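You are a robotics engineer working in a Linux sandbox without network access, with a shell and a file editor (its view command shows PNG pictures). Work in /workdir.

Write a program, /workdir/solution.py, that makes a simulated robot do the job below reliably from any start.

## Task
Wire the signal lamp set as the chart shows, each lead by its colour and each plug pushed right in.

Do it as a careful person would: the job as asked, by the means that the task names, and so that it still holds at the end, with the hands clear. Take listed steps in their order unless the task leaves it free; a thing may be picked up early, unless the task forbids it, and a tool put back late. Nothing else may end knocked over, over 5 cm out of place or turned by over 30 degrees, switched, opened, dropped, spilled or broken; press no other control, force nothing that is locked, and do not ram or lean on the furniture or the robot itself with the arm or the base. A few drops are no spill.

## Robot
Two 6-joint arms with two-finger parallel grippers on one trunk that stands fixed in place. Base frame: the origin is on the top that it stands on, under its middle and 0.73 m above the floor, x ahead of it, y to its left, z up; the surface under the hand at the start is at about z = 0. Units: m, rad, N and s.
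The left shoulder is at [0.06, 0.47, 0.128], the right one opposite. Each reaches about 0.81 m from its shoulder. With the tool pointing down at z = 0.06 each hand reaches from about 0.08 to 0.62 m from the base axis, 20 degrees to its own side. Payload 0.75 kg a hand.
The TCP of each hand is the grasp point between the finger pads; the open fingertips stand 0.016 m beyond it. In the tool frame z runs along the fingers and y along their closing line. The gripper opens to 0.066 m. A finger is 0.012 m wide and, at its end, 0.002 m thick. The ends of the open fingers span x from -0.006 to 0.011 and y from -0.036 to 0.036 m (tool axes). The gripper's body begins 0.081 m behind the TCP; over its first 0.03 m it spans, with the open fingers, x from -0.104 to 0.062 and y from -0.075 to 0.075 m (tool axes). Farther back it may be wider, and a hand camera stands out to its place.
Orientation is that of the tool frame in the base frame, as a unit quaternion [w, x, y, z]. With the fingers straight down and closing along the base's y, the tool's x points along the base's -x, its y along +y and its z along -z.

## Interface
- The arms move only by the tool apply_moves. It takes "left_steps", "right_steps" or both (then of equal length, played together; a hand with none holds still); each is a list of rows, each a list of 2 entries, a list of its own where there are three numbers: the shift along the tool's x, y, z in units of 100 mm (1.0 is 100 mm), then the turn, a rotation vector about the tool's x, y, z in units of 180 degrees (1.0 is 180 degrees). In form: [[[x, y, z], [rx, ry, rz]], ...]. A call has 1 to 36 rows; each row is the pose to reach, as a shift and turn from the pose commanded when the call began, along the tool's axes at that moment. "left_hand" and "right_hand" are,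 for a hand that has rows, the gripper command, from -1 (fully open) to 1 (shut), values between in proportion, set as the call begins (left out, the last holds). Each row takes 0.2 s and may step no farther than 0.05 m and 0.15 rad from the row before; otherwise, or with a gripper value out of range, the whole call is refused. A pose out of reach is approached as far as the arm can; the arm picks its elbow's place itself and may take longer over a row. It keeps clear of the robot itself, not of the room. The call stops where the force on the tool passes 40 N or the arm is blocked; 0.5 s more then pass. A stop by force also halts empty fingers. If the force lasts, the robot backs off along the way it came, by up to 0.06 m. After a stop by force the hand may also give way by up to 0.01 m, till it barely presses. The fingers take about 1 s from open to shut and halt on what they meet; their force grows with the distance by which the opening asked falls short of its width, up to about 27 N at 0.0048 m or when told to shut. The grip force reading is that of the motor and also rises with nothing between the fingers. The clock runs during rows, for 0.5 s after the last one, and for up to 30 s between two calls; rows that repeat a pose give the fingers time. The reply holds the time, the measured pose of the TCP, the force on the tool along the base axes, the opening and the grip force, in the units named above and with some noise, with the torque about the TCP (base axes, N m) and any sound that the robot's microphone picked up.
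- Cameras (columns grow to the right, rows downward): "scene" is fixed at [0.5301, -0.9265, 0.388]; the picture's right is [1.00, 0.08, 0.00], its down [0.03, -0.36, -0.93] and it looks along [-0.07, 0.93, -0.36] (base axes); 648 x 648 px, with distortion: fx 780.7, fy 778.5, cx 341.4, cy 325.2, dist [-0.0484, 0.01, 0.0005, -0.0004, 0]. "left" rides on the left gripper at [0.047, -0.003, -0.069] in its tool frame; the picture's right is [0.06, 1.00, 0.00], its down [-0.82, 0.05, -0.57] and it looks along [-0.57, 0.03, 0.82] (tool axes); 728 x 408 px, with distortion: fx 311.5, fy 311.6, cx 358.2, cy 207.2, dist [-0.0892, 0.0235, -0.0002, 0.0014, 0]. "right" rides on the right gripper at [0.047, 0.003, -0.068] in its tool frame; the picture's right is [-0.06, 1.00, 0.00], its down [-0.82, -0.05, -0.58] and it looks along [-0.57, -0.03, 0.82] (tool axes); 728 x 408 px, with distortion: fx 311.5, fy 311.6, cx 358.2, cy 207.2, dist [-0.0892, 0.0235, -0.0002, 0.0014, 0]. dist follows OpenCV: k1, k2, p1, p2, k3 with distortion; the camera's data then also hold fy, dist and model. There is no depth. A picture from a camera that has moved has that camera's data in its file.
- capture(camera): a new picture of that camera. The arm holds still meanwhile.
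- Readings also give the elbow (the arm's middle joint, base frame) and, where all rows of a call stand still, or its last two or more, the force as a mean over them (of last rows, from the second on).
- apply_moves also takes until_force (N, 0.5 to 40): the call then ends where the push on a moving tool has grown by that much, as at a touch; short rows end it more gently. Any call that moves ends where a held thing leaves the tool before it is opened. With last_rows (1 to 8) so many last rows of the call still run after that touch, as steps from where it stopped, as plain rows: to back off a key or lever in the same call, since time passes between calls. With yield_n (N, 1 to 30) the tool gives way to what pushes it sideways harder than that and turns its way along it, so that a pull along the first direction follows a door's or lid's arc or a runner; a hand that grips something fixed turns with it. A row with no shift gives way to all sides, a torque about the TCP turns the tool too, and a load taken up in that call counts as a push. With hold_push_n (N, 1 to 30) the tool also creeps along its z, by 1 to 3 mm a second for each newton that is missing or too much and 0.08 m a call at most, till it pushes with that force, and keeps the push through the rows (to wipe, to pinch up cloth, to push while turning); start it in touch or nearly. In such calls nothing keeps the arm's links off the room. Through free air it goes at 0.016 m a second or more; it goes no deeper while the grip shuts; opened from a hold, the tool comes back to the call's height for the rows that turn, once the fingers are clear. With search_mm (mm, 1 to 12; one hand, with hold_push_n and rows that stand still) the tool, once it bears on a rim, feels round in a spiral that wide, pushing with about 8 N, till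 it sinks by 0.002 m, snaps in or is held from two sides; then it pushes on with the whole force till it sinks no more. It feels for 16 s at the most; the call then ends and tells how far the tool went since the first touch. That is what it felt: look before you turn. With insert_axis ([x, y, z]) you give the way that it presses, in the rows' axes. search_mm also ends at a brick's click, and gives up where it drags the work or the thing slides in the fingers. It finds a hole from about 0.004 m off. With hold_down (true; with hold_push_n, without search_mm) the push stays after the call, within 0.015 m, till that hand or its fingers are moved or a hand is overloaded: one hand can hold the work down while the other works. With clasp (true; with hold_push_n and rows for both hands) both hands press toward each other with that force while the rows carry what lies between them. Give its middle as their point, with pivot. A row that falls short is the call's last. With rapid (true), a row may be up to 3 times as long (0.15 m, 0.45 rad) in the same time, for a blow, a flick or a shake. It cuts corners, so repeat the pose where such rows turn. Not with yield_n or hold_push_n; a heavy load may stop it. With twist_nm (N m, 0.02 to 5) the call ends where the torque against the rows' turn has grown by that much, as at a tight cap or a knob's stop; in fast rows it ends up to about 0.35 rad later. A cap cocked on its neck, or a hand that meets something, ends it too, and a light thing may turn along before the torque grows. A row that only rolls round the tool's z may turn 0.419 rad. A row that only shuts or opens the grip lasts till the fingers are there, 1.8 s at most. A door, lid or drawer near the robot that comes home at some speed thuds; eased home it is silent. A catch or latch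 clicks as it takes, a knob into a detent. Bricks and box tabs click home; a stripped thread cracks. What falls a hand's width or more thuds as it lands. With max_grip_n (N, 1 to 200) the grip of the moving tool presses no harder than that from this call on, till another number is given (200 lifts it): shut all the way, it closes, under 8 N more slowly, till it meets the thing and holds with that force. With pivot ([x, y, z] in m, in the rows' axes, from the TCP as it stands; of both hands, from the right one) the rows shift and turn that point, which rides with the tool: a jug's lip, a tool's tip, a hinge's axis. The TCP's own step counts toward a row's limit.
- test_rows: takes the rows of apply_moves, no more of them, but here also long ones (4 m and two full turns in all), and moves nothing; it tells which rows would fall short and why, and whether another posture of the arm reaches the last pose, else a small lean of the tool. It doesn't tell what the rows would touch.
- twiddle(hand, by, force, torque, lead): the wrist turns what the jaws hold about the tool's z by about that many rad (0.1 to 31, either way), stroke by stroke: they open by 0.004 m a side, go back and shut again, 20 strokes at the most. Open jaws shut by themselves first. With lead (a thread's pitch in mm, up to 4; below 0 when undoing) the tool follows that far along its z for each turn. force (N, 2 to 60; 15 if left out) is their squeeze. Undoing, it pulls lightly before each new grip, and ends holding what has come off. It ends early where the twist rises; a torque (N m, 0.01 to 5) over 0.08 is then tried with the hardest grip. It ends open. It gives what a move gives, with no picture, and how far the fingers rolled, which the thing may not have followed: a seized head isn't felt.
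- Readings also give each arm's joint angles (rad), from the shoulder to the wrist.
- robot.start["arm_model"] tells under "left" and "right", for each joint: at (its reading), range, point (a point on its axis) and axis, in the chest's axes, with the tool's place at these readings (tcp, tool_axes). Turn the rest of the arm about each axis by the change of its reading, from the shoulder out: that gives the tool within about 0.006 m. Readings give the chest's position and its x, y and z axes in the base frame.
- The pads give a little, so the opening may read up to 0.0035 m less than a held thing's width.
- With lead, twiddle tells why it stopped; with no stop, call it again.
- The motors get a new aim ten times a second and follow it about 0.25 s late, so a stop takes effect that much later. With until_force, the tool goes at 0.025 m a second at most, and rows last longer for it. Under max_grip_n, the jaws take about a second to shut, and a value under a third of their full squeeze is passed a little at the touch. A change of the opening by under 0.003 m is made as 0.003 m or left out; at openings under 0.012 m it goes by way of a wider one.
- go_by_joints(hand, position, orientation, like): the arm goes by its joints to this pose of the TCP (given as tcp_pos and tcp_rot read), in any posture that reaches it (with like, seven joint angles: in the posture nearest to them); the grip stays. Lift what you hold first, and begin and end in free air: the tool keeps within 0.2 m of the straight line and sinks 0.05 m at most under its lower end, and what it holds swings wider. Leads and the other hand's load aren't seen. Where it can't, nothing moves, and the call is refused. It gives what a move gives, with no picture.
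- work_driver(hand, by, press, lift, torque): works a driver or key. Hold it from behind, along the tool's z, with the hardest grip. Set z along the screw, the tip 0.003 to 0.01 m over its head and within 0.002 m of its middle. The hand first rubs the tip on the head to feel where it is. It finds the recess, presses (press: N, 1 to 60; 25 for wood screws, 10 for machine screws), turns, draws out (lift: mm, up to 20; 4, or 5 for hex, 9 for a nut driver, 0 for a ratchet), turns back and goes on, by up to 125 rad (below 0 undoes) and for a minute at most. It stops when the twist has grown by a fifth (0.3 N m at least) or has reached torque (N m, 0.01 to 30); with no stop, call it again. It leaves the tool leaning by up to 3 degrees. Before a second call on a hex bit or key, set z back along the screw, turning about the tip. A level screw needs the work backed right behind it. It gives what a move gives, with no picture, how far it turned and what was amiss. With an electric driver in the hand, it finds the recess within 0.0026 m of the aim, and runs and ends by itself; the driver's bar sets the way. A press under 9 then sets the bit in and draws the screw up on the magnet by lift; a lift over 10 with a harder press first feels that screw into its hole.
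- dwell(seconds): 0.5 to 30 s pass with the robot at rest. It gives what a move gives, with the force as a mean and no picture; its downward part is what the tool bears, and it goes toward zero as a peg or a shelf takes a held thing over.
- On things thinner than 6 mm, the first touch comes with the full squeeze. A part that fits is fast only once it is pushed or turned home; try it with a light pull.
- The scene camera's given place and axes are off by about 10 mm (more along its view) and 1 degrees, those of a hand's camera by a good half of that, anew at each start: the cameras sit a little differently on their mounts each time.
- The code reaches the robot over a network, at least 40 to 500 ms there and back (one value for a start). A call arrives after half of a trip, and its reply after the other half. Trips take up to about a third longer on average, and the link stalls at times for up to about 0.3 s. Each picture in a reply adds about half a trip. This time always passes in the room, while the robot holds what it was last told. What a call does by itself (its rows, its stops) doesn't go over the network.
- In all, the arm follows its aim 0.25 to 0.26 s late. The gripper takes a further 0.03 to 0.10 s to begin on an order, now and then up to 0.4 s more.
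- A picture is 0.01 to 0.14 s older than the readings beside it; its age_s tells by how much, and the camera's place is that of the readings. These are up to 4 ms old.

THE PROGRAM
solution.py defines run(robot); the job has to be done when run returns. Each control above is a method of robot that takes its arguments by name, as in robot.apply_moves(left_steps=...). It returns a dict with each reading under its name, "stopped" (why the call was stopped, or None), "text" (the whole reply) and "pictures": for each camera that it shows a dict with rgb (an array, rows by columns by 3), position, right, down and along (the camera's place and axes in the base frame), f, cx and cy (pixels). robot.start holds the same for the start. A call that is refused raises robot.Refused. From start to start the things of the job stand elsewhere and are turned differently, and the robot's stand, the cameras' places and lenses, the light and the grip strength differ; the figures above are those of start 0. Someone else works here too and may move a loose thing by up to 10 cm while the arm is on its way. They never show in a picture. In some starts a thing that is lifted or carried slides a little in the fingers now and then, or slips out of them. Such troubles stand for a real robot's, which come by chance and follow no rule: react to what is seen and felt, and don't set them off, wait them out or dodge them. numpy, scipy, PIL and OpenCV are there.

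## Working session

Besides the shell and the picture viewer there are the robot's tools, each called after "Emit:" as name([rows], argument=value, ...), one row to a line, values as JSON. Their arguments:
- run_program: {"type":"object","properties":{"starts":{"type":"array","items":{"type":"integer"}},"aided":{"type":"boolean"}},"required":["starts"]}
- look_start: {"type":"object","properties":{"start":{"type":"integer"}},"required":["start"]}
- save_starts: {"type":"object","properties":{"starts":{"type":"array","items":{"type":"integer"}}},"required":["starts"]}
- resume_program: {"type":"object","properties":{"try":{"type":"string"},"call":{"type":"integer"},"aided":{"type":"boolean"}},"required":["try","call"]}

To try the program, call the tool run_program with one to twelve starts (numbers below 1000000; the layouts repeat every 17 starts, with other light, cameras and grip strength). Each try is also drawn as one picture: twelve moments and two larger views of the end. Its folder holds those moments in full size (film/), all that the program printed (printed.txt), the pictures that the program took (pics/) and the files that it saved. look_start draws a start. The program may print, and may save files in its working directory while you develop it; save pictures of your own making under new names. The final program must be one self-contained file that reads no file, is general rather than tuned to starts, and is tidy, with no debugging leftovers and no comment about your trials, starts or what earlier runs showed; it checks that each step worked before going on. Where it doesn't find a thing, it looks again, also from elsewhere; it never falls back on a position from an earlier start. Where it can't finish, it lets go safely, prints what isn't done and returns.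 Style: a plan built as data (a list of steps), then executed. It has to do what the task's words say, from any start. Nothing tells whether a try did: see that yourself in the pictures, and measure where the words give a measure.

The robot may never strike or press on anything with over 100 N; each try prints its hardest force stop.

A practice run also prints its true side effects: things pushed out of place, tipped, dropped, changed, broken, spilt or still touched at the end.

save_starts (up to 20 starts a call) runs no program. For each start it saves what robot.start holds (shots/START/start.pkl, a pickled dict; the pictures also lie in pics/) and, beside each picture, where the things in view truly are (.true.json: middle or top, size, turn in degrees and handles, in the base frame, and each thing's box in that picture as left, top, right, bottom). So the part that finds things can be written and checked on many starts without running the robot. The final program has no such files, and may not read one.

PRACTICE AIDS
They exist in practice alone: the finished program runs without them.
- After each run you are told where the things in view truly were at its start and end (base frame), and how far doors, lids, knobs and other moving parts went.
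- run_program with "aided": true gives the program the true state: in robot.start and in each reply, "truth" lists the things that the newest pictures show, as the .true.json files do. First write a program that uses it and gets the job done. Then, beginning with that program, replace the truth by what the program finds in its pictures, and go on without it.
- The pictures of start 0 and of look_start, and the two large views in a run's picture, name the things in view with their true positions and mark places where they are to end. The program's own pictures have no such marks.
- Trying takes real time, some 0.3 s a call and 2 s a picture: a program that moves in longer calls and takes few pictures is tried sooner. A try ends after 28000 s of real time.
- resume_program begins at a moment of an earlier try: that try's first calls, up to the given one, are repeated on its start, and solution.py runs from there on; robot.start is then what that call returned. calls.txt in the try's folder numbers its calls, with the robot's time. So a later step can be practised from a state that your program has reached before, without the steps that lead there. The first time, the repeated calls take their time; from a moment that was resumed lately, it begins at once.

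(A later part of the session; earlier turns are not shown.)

View /workdir/v/scene0.png

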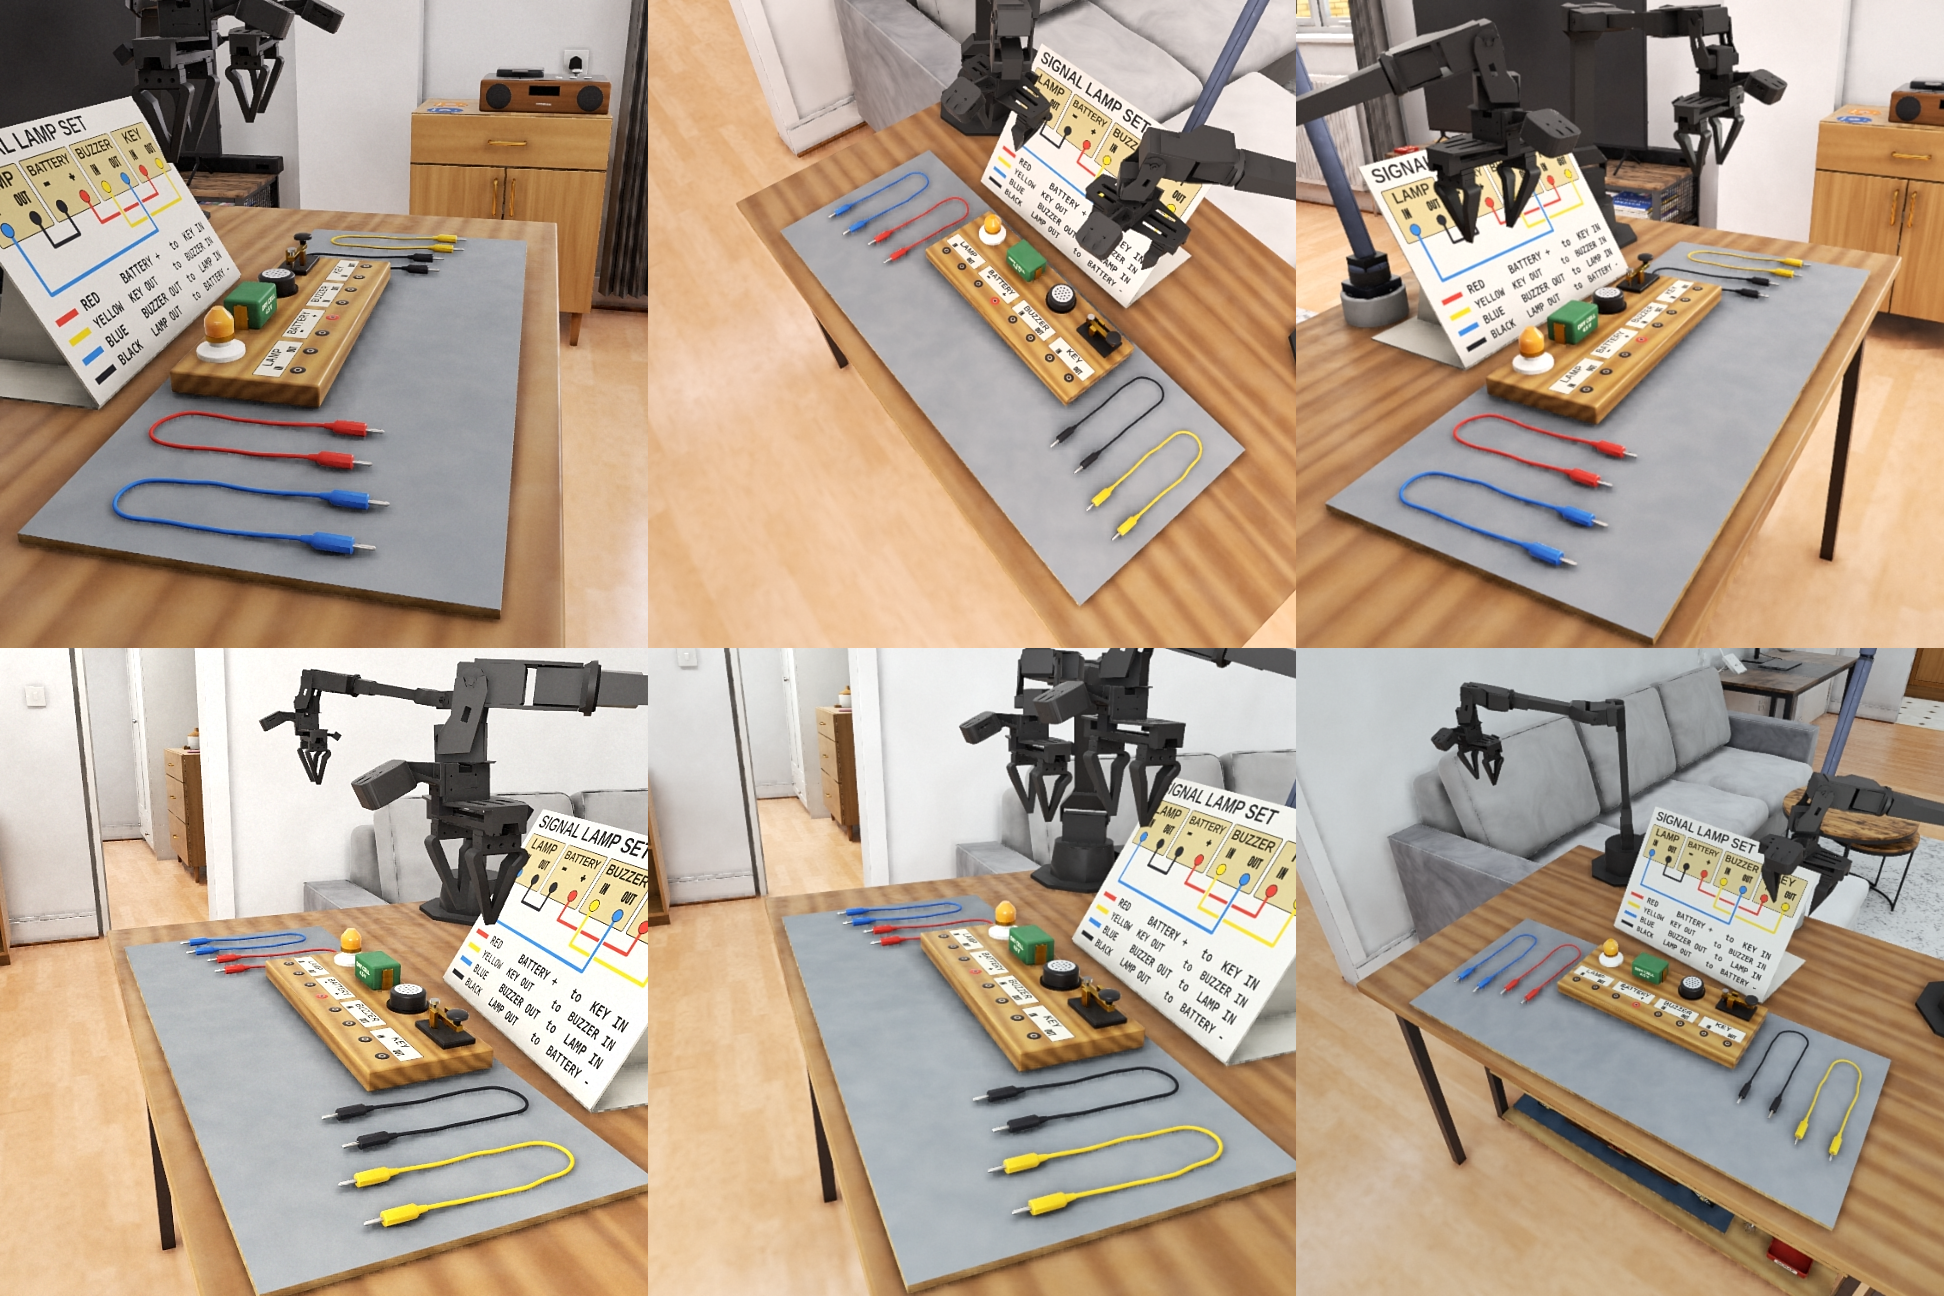

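View /workdir/v/scene1.png

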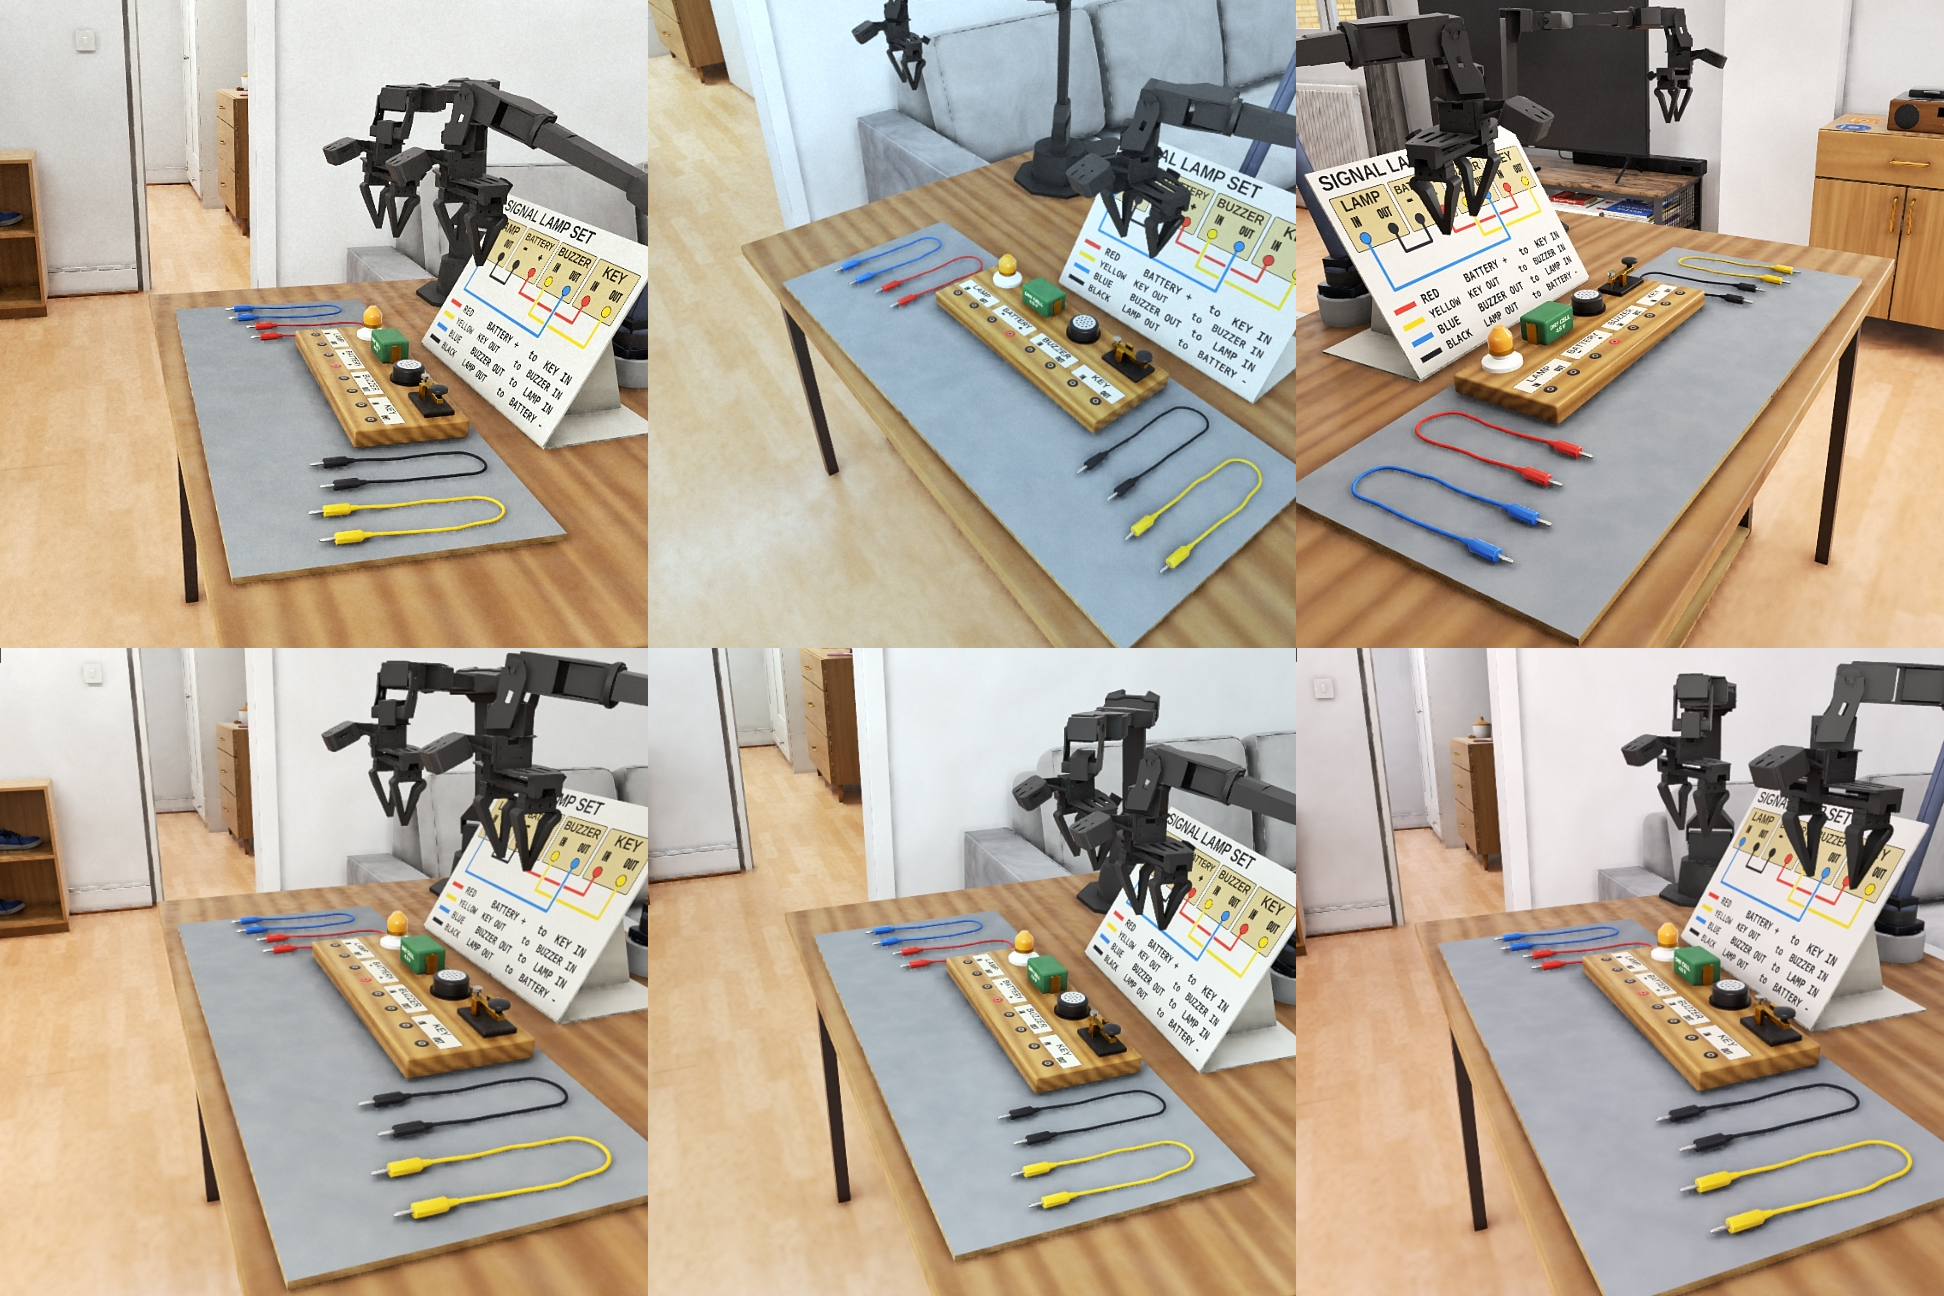

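View /workdir/v/scene2.png

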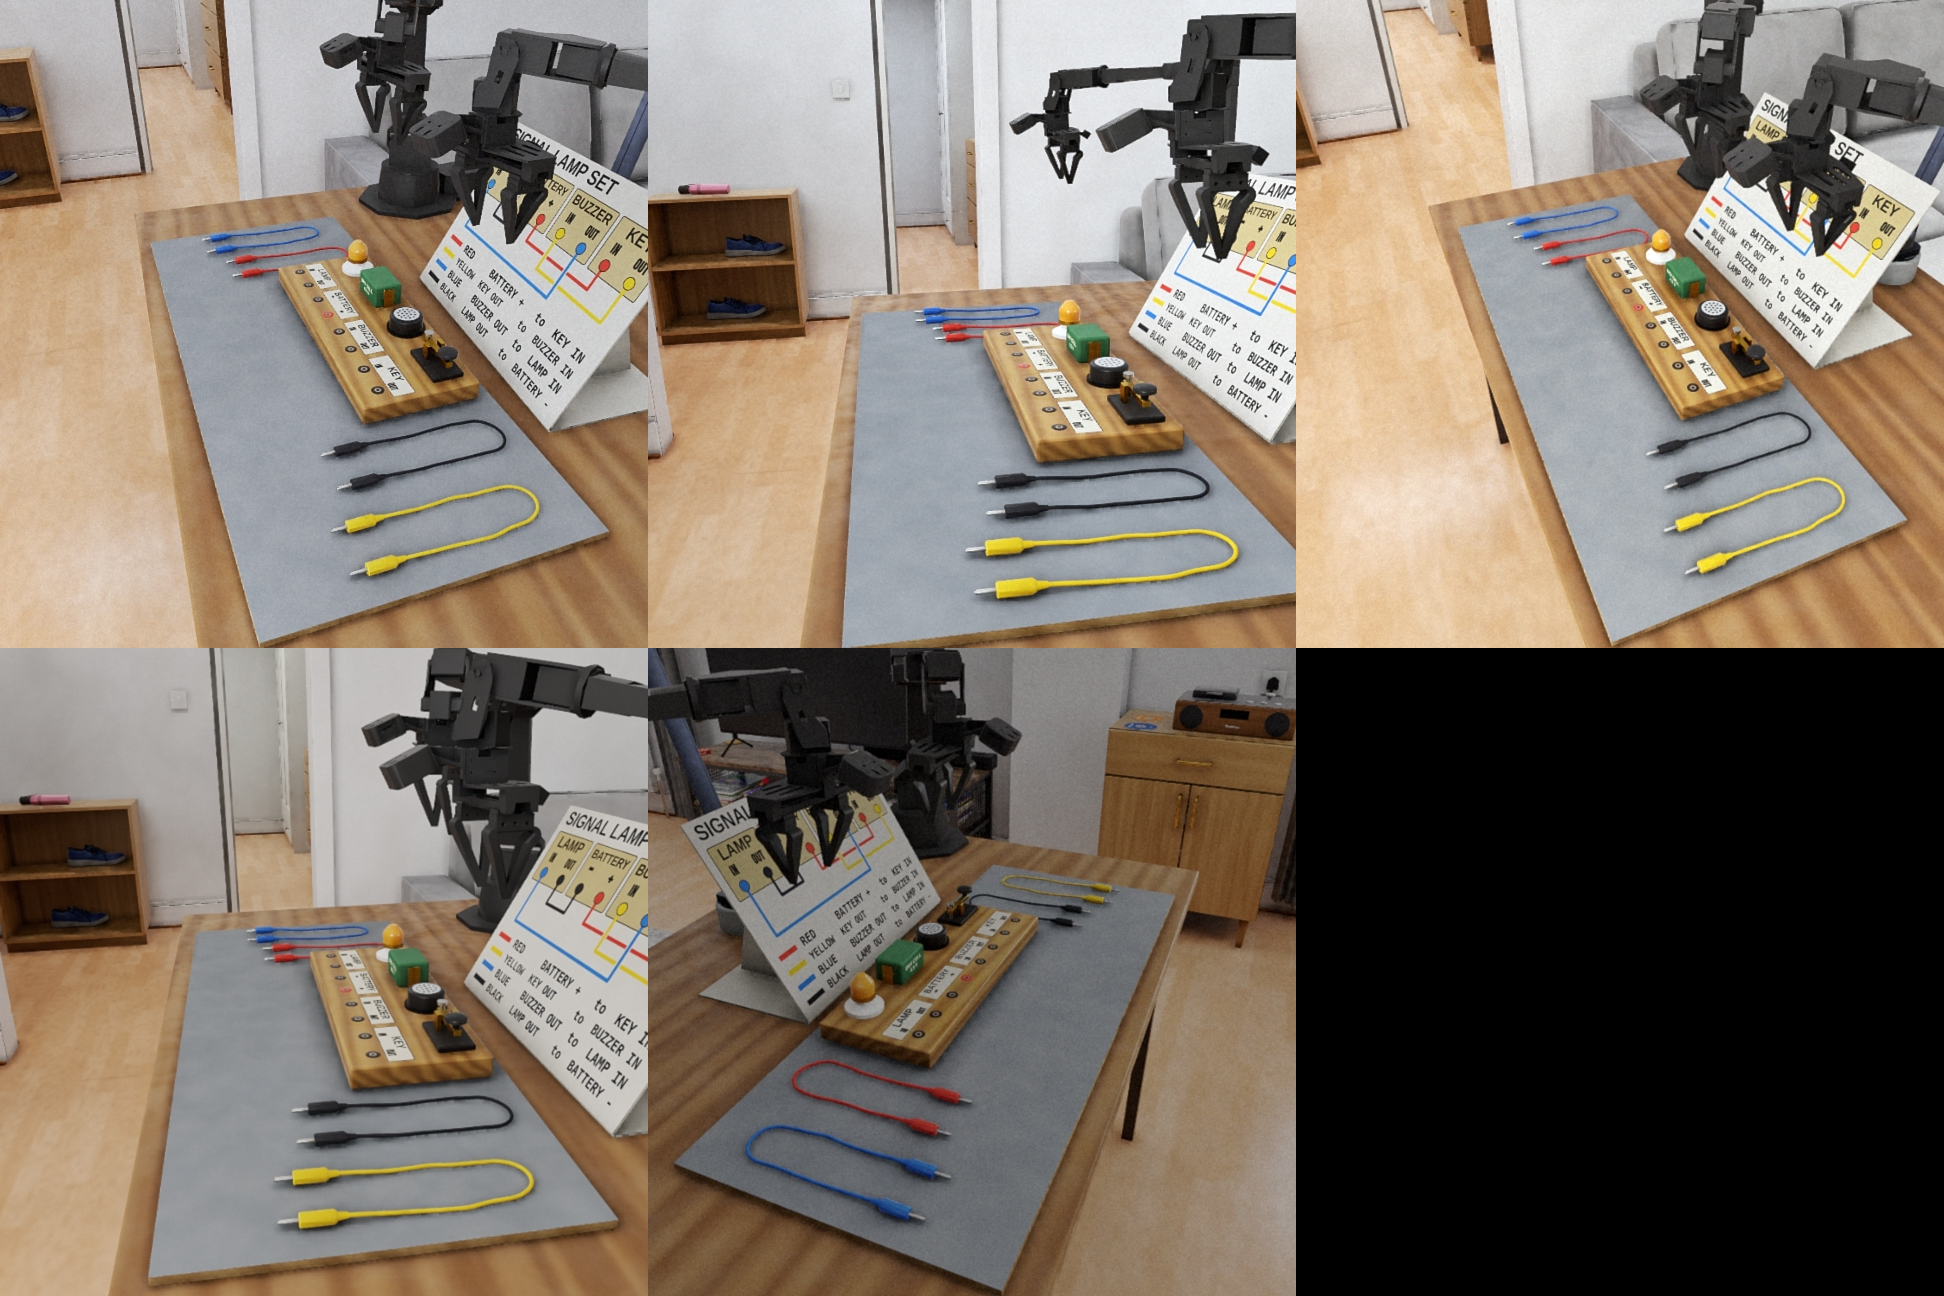

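```bash
cd /workdir; cat > tab.py <<'E'
import json,pickle,numpy as np
for i in range(17):
    t=json.load(open(f'shots/{i}/pics/000_scene.true.json'))['things']
    s=pickle.load(open(f'shots/{i}/start.pkl','rb'))
    S=[x for x in t if x['name']=='signal lamp set'][0]
    c=np.array(S['centre']);a=np.radians(S['yaw']);u=np.array([np.cos(a),np.sin(a)]);v=np.array([np.sin(a),-np.cos(a)])
    print(i,'set',S['centre'],S['yaw'],S['foot_top_z'],'L',s['left_tcp_pos'],'R',s['right_tcp_pos'],'cam',s['pictures']['scene']['position'],s['pictures']['scene']['f'],s['pictures']['left']['f'],s['pictures']['left']['rgb'].shape, s['arm_model']['left']['point'][0],s['arm_model']['right']['point'][0],s['chest position'])
    o=''
    for x in t:
        if 'lead' in x['name'] or 'set' in x['name']: continue
        d=np.array(x['centre'][:2])-c[:2]
        o+=f" {x['name'].split()[0][:3]}({d@u:.3f},{d@v:.3f},{x['yaw']-S['yaw']:.0f})"
    print('   ',o)
E
python3 tab.py
```

```text
0 set [0.403, -0.046, 0.049] 81.0 [0.009, 0.089] L [0.3321, 0.121, 0.2584] R [0.3103, -0.1682, 0.2617] cam [ 0.5301 -0.9265  0.388 ] 780.7 311.5 (408, 728, 3) [0.06, 0.47, -0.048] [0.06, -0.47, -0.048] [0.0001, 0.0, 0.1282]
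     red(-0.294,0.121,0) red(-0.238,0.122,0) yel(0.346,0.146,0) yel(0.402,0.146,0) blu(-0.404,0.146,0) blu(-0.348,0.146,0) bla(0.237,0.119,0) bla(0.292,0.120,0) wir(-0.021,-0.243,0) sig(-0.001,0.084,0)
1 set [0.401, -0.018, 0.049] 84.0 [0.009, 0.089] L [0.3346, 0.1107, 0.2286] R [0.3153, -0.1578, 0.2724] cam [0.8634 0.3493 0.9259] 589.2 311.5 (408, 728, 3) [0.06, 0.47, -0.048] [0.06, -0.47, -0.048] [0.0, 0.0003, 0.1281]
     red(-0.293,0.123,0) red(-0.237,0.123,0) yel(0.347,0.143,0) yel(0.403,0.143,0) blu(-0.403,0.149,0) blu(-0.347,0.148,0) bla(0.237,0.118,0) bla(0.293,0.118,0) wir(-0.091,-0.235,2) sig(-0.000,0.084,0)
2 set [0.398, 0.109, 0.049] 96.0 [0.009, 0.089] L [0.4172, 0.3295, 0.2302] R [0.3463, -0.0594, 0.2286] cam [ 0.9281 -0.6252  0.4749] 719.3 311.5 (408, 728, 3) [0.06, 0.47, -0.048] [0.06, -0.47, -0.048] [0.0, 0.0, 0.128]
     red(-0.292,0.126,1) red(-0.236,0.125,0) yel(0.348,0.140,1) yel(0.405,0.140,0) blu(-0.402,0.152,1) blu(-0.346,0.152,0) bla(0.238,0.117,1) bla(0.294,0.115,0) sig(0.001,0.085,0) wir(0.065,-0.236,-4)
3 set [0.436, 0.04, 0.049] 98.0 [0.009, 0.089] L [0.3934, 0.2797, 0.2302] R [0.354, -0.6852, 0.2695] cam [0.6763 0.9111 0.4051] 734.6 311.5 (408, 728, 3) [0.06, 0.47, -0.048] [0.06, -0.47, -0.048] [-0.0001, -0.0002, 0.1281]
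     red(-0.293,0.124,0) red(-0.237,0.124,0) yel(0.348,0.143,0) yel(0.403,0.142,0) blu(-0.403,0.149,0) blu(-0.347,0.149,0) bla(0.237,0.118,0) bla(0.292,0.118,0) wir(0.113,-0.253,-7) sig(0.000,0.085,0)
4 set [0.419, 0.024, 0.049] 90.0 [0.009, 0.089] L [0.3294, 0.1296, 0.2742] R [0.326, -0.1335, 0.2289] cam [0.7653 0.8386 0.4318] 712.4 311.5 (408, 728, 3) [0.06, 0.47, -0.048] [0.06, -0.47, -0.048] [-0.0, 0.0001, 0.128]
     red(-0.293,0.124,0) red(-0.237,0.124,0) yel(0.348,0.142,0) yel(0.403,0.142,0) blu(-0.402,0.149,0) blu(-0.347,0.149,0) bla(0.237,0.117,0) bla(0.293,0.117,0) wir(0.048,-0.258,-2) sig(0.000,0.085,0)
5 set [0.458, -0.033, 0.049] 99.0 [0.009, 0.089] L [0.3199, 0.1505, 0.2619] R [0.3118, -0.7341, 0.2764] cam [1.1084 0.4566 0.7758] 541.9 311.5 (408, 728, 3) [0.06, 0.47, -0.048] [0.06, -0.47, -0.048] [0.0001, 0.0, 0.1279]
     red(-0.294,0.122,0) red(-0.238,0.121,-1) yel(0.346,0.147,0) yel(0.402,0.147,-1) blu(-0.404,0.146,0) blu(-0.348,0.145,-1) bla(0.236,0.120,0) bla(0.292,0.121,-1) wir(-0.016,-0.253,-10) sig(-0.000,0.085,0)
6 set [0.429, -0.056, 0.049] 86.0 [0.009, 0.089] L [0.346, 0.07, 0.2526] R [0.3573, -0.2159, 0.2295] cam [0.8535 1.0854 0.5396] 853.5 311.5 (408, 728, 3) [0.06, 0.47, -0.048] [0.06, -0.47, -0.048] [-0.0001, -0.0, 0.128]
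     red(-0.293,0.124,0) red(-0.237,0.124,0) yel(0.347,0.143,0) yel(0.403,0.143,0) blu(-0.403,0.148,0) blu(-0.346,0.149,0) bla(0.237,0.118,0) bla(0.293,0.118,0) wir(0.020,-0.255,4) sig(-0.000,0.085,0)
7 set [0.423, 0.046, 0.049] 100.0 [0.009, 0.089] L [0.3277, 0.1317, 0.2296] R [0.3382, -0.7036, 0.2203] cam [0.8742 0.737  0.7115] 650.9 311.5 (408, 728, 3) [0.06, 0.47, -0.048] [0.06, -0.47, -0.048] [0.0, 0.0, 0.1279]
     red(-0.294,0.123,0) red(-0.238,0.123,0) yel(0.346,0.145,0) yel(0.402,0.146,0) blu(-0.404,0.147,0) blu(-0.348,0.147,0) bla(0.236,0.120,0) bla(0.292,0.120,0) wir(0.088,-0.247,2) sig(-0.001,0.085,0)
8 set [0.421, -0.012, 0.049] 78.0 [0.009, 0.089] L [0.3383, 0.7041, 0.2237] R [0.3197, -0.1481, 0.2299] cam [ 0.7654 -0.8525  0.4694] 717.6 311.5 (408, 728, 3) [0.06, 0.47, -0.048] [0.06, -0.47, -0.048] [-0.0, -0.0, 0.128]
     red(-0.293,0.124,0) red(-0.236,0.124,0) yel(0.348,0.144,0) yel(0.404,0.143,0) blu(-0.403,0.149,0) blu(-0.347,0.148,0) bla(0.238,0.118,0) bla(0.293,0.119,0) wir(0.019,-0.252,1) sig(0.001,0.085,0)
9 set [0.427, 0.017, 0.049] 90.0 [0.009, 0.089] L [0.3356, 0.1081, 0.2287] R [0.3613, -0.2085, 0.2292] cam [0.76   0.8491 0.4125] 719.1 311.5 (408, 728, 3) [0.06, 0.47, -0.048] [0.06, -0.47, -0.048] [0.0, 0.0001, 0.1278]
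     red(-0.293,0.124,0) red(-0.237,0.124,0) yel(0.347,0.143,0) yel(0.403,0.143,0) blu(-0.403,0.149,0) blu(-0.347,0.149,0) bla(0.237,0.118,0) bla(0.293,0.118,0) wir(-0.100,-0.259,1) sig(0.000,0.085,0)
10 set [0.45, -0.049, 0.049] 90.0 [0.009, 0.089] L [0.3407, 0.0918, 0.2291] R [0.3226, -0.1407, 0.2299] cam [0.9046 1.0348 0.6625] 853.5 311.5 (408, 728, 3) [0.06, 0.47, -0.048] [0.06, -0.47, -0.048] [0.0, 0.0002, 0.1281]
     red(-0.292,0.125,0) red(-0.236,0.125,0) yel(0.348,0.141,0) yel(0.404,0.141,0) blu(-0.402,0.151,0) blu(-0.346,0.151,0) bla(0.238,0.117,0) bla(0.294,0.117,0) wir(0.011,-0.271,-3) sig(0.001,0.085,0)
11 set [0.452, 0.043, 0.049] 83.0 [0.009, 0.089] L [0.3624, 0.2089, 0.2299] R [0.3216, -0.1435, 0.2297] cam [0.9428 0.7934 0.4133] 718.3 311.5 (408, 728, 3) [0.06, 0.47, -0.048] [0.06, -0.47, -0.048] [0.0, -0.0002, 0.1279]
     red(-0.292,0.125,0) red(-0.236,0.125,0) yel(0.349,0.141,0) yel(0.404,0.141,0) blu(-0.402,0.151,0) blu(-0.345,0.150,0) bla(0.238,0.117,0) bla(0.294,0.116,0) wir(-0.100,-0.235,-1) sig(0.001,0.084,0)
12 set [0.417, -0.027, 0.049] 82.0 [0.009, 0.089] L [0.3287, 0.1273, 0.2294] R [0.3036, -0.18, 0.2678] cam [0.8378 0.7095 0.5573] 675.8 311.5 (408, 728, 3) [0.06, 0.47, -0.048] [0.06, -0.47, -0.048] [0.0001, 0.0002, 0.1279]
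     red(-0.293,0.124,0) red(-0.237,0.123,0) yel(0.347,0.143,0) yel(0.403,0.143,0) blu(-0.403,0.149,0) blu(-0.347,0.149,0) bla(0.237,0.118,0) bla(0.293,0.118,0) wir(0.074,-0.242,-3) sig(-0.000,0.085,0)
13 set [0.442, 0.02, 0.049] 95.0 [0.009, 0.089] L [0.3153, 0.1592, 0.2299] R [0.3345, -0.708, 0.2188] cam [0.5734 0.8985 0.3609] 734.6 311.5 (408, 728, 3) [0.06, 0.47, -0.048] [0.06, -0.47, -0.048] [-0.0002, -0.0001, 0.1281]
     red(-0.293,0.123,0) red(-0.237,0.124,0) yel(0.347,0.144,0) yel(0.403,0.144,0) blu(-0.402,0.148,0) blu(-0.347,0.148,0) bla(0.238,0.119,0) bla(0.293,0.119,0) wir(-0.029,-0.273,3) sig(0.001,0.085,0)
14 set [0.432, -0.022, 0.049] 87.0 [0.009, 0.089] L [0.3299, 0.1253, 0.229] R [0.3292, -0.1247, 0.2289] cam [0.8276 0.6671 0.653 ] 630.9 311.5 (408, 728, 3) [0.06, 0.47, -0.048] [0.06, -0.47, -0.048] [0.0001, 0.0, 0.128]
     red(-0.293,0.124,0) red(-0.237,0.124,0) yel(0.347,0.144,0) yel(0.403,0.144,0) blu(-0.403,0.148,0) blu(-0.347,0.148,0) bla(0.237,0.119,0) bla(0.293,0.119,0) wir(-0.040,-0.241,2) sig(-0.001,0.085,0)
15 set [0.415, -0.063, 0.049] 89.0 [0.009, 0.089] L [0.3382, 0.0975, 0.2286] R [0.3154, -0.1583, 0.2548] cam [0.6178 0.7917 0.4014] 705.7 311.5 (408, 728, 3) [0.06, 0.47, -0.048] [0.06, -0.47, -0.048] [-0.0001, -0.0, 0.1279]
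     red(-0.294,0.121,0) red(-0.239,0.121,0) yel(0.346,0.146,0) yel(0.402,0.146,0) blu(-0.405,0.145,0) blu(-0.349,0.145,0) bla(0.235,0.120,0) bla(0.291,0.121,0) wir(0.108,-0.247,2) sig(-0.002,0.085,0)
16 set [0.403, -0.019, 0.049] 94.0 [0.009, 0.089] L [0.3385, 0.0995, 0.2285] R [0.3101, -0.1677, 0.23] cam [ 0.843  -0.7511  0.5408] 680.2 311.5 (408, 728, 3) [0.06, 0.47, -0.048] [0.06, -0.47, -0.048] [0.0002, 0.0, 0.128]
     red(-0.293,0.124,0) red(-0.237,0.124,0) yel(0.347,0.144,0) yel(0.403,0.143,0) blu(-0.403,0.149,0) blu(-0.347,0.149,0) bla(0.236,0.119,0) bla(0.292,0.119,0) wir(0.039,-0.221,1) sig(0.000,0.085,0)
```

```bash
cd /workdir
cat > solution.py <<'E'
import numpy as np, pickle, time
from scipy.spatial.transform import Rotation as Rot
def q2R(q): return Rot.from_quat([q[1],q[2],q[3],q[0]]).as_matrix()
def ori(az,tilt,roll=0):
    R0=np.diag([-1.,1,-1])
    return Rot.from_euler('z',az,degrees=True).as_matrix()@Rot.from_euler('y',-tilt,degrees=True).as_matrix()@R0@Rot.from_euler('z',roll,degrees=True).as_matrix()
def run(robot):
    s=robot.start
    cmd={h:(np.array(s[h+'_tcp_pos']),q2R(s[h+'_tcp_rot'])) for h in('left','right')}
    log=[]
    def move(h,p,R,step=0.03,**kw):
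        p0,R0=cmd[h]; p=np.array(p,float)
        d=R0.T@(p-p0); rv=Rot.from_matrix(R0.T@R).as_rotvec()
        n=int(max(1,np.ceil(np.linalg.norm(d)/step),np.ceil(np.linalg.norm(rv)/0.13)))
        rows=[[list(d*10*k/n),list(rv/np.pi*k/n)] for k in range(1,n+1)]
        r=robot.apply_moves(**{h+'_steps':rows},**kw)
        cmd[h]=(p,R)
        e=np.array(r[h+'_tcp_pos'])-p
        print(h,p,'err',e.round(4),np.degrees(Rot.from_matrix(q2R(r[h+'_tcp_rot'])@R.T).as_rotvec()).round(2),r['stopped'],list(r['pictures']),r[h+'_ft_force'],r['clock'])
        return r
    def cap(c):
        r=robot.capture(camera=c); log.append(r); return r
    r=move('right',[0.42,-0.15,0.15],ori(0,0)); print(r['text']); print(r.keys())
    r=cap('right'); print(r['text']); print(r.keys())
    move('right',[0.43,-0.12,0.11],ori(0,-10)); cap('right')
    move('right',[0.46,-0.15,0.12],ori(70,45)); cap('right')
    move('right',[0.44,-0.20,0.07],ori(80,45)); cap('right'); cap('scene')
    move('right',[0.47,-0.30,0.12],ori(0,0))
    move('right',[0.48,-0.30,0.06],ori(-9,0)); cap('right')
    move('right',[0.48,-0.30,0.06],ori(81,0)); cap('right')
    t=robot.test_rows(right_steps=[[[0,0,-1],[0,0,0]],[[-4,0,-1],[0,0,0]]]); print(t)
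    move('left',[0.43,0.10,0.12],ori(0,0)); cap('left')
    move('left',[0.44,0.20,0.07],ori(-99,45)); cap('left'); cap('scene')
    pickle.dump(log,open('log.pkl','wb'))
E
```

```text
(no output)
```

Emit:
run_program(starts=[0], aided=true)

```text
start 0: the program ran to its end; ended at 26 s after 20 calls; force stops 0; side effects: none; picture: runs/002_start0/film.png
truly, at the start (base frame, m): red lead middle [0.368, -0.309, 0.012]; red plug middle [0.477, -0.355, 0.015], turned 81.0 degrees; red plug middle [0.486, -0.3, 0.015], turned 81.0 degrees; yellow lead middle [0.492, 0.319, 0.012]; yellow plug middle [0.601, 0.273, 0.015], turned 81.0 degrees; yellow plug middle [0.61, 0.328, 0.015], turned 81.0 degrees; blue lead middle [0.375, -0.421, 0.012]; blue plug middle [0.484, -0.468, 0.015], turned 81.0 degrees; blue plug middle [0.493, -0.413, 0.015], turned 81.0 degrees; black lead middle [0.449, 0.215, 0.012]; black plug middle [0.558, 0.169, 0.015], turned 81.0 degrees; black plug middle [0.567, 0.224, 0.015], turned 81.0 degrees; wiring chart middle [0.16, -0.029, 0.133], turned 81.0 degrees; signal lamp set middle [0.403, -0.046, 0.049], turned 81.0 degrees; signal project board middle [0.486, -0.06, 0.005], turned 81.0 degrees
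truly, at the end (base frame, m): red lead middle [0.368, -0.309, 0.012]; red plug middle [0.477, -0.355, 0.015], turned 81.0 degrees; red plug middle [0.486, -0.3, 0.015], turned 81.0 degrees; yellow lead middle [0.492, 0.319, 0.012]; yellow plug middle [0.601, 0.273, 0.015], turned 81.0 degrees; yellow plug middle [0.61, 0.328, 0.015], turned 81.0 degrees; blue lead middle [0.375, -0.421, 0.012]; blue plug middle [0.484, -0.468, 0.015], turned 81.0 degrees; blue plug middle [0.493, -0.413, 0.015], turned 81.0 degrees; black lead middle [0.449, 0.215, 0.012]; black plug middle [0.558, 0.169, 0.015], turned 81.0 degrees; black plug middle [0.567, 0.224, 0.015], turned 81.0 degrees; signal project board middle [0.486, -0.06, 0.005], turned 81.0 degrees; signal lamp set middle [0.403, -0.046, 0.049], turned 81.0 degrees; wiring chart middle [0.16, -0.029, 0.133], turned 81.0 degrees
d lead', 'centre': [0.368, -0.309, 0.012], 'corners': [[0.311, -0.275, 0.011], [0.297, -0.317, 0.011], [0.451, -0.351, 0.015], [0.46, -0.296, 0.015]], 'top_z': 0.015}, {'name': 'red plug', 'centre': [0.477, -0.355, 0.015], 'size': [0.012, 0.012, 0.057], 'yaw': 81.0, 'tilt': 90, 'foot_top_z': [0.009, 0.021]}, {'name': 'red plug', 'centre': [0.486, -0.3, 0.015], 'size': [0.012, 0.012, 0.057], 'yaw': 81.0, 'tilt': 90, 'foot_top_z': [0.009, 0.021]}, {'name': 'yellow lead', 'centre': [0.492, 0.319, 0.012], 'corners': [[0.424, 0.348, 0.011], [0.417, 0.314, 0.011], [0.574, 0.277, 0.015], [0.584, 0.333, 0.015]], 'top_z': 0.015}, {'name': 'yellow plug', 'centre': [0.601, 0.273, 0.015], 'size': [0.012, 0.012, 0.057], 'yaw': 81.0, 'tilt': 90, 'foot_top_z': [0.009, 0.021]}, {'name': 'yellow plug', 'centre': [0.61, 0.328, 0.015], 'size': [0.012, 0.012, 0.057], 'yaw': 81.0, 'tilt': 90, 'foot_top_z': [0.009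, 0.021]}, {'name': 'blue lead', 'centre': [0.375, -0.421, 0.012], 'corners': [[0.307, -0.393, 0.011], [0.301, -0.431, 0.011], [0.457, -0.463, 0.015], [0.467, -0.408, 0.015]], 'top_z': 0.015}, {'name': 'blue plug', 'centre': [0.484, -0.468, 0.015], 'size': [0.012, 0.012, 0.057], 'yaw': 81.0, 'tilt': 90, 'foot_top_z': [0.009, 0.021]}, {'name': 'blue plug', 'centre': [0.493, -0.413, 0.015], 'size': [0.012, 0.012, 0.057], 'yaw': 81.0, 'tilt': 90, 'foot_top_z': [0.009, 0.021]}, {'name': 'black lead', 'centre': [0.449, 0.215, 0.012], 'corners': [[0.383, 0.247, 0.011], [0.382, 0.204, 0.011], [0.532, 0.173, 0.015], [0.541, 0.228, 0.015]], 'top_z': 0.015}, {'name': 'black plug', 'centre': [0.558, 0.169, 0.015], 'size': [0.012, 0.012, 0.057], 'yaw': 81.0, 'tilt': 90, 'foot_top_z': [0.009, 0.021]}, {'name': 'black plug', 'centre': [0.567, 0.224, 0.015], 'size': [0.012, 0.012, 0.057], 'yaw': 81.0, 'tilt': 90, 'foot_top_z': [0.009, 0.021]}, {'name': 'signal project board', 'centre': [0.486, -0.06, 0.005], 'size': [0.88, 0.37, 0.009], 'yaw': 81.0, 'tilt': 0, 'foot_top_z': [0.0, 0.009]}, {'name': 'signal lamp set', 'centre': [0.403, -0.046, 0.049], 'size': [0.4, 0.16, 0.08], 'yaw': 81.0, 'tilt': 0, 'foot_top_z': [0.009, 0.089]}, {'name': 'wiring chart', 'centre': [0.16, -0.029, 0.133], 'size': [0.42, 0.193, 0.265], 'yaw': 81.0, 'tilt': 0, 'foot_top_z': [0.0, 0.265]}], 'pictures': {}}
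left [0.43 0.1  0.12] err [-0.004   0.0005  0.0003] [0.46 0.57 0.11] None [] [-5.2, 5.1, -1.4] 20.5
left [0.44 0.2  0.07] err [-0.0039 -0.0017  0.0009] [-0.2   0.48 -0.06] None [] [-5.0, 1.5, 0.5] 24.6
```

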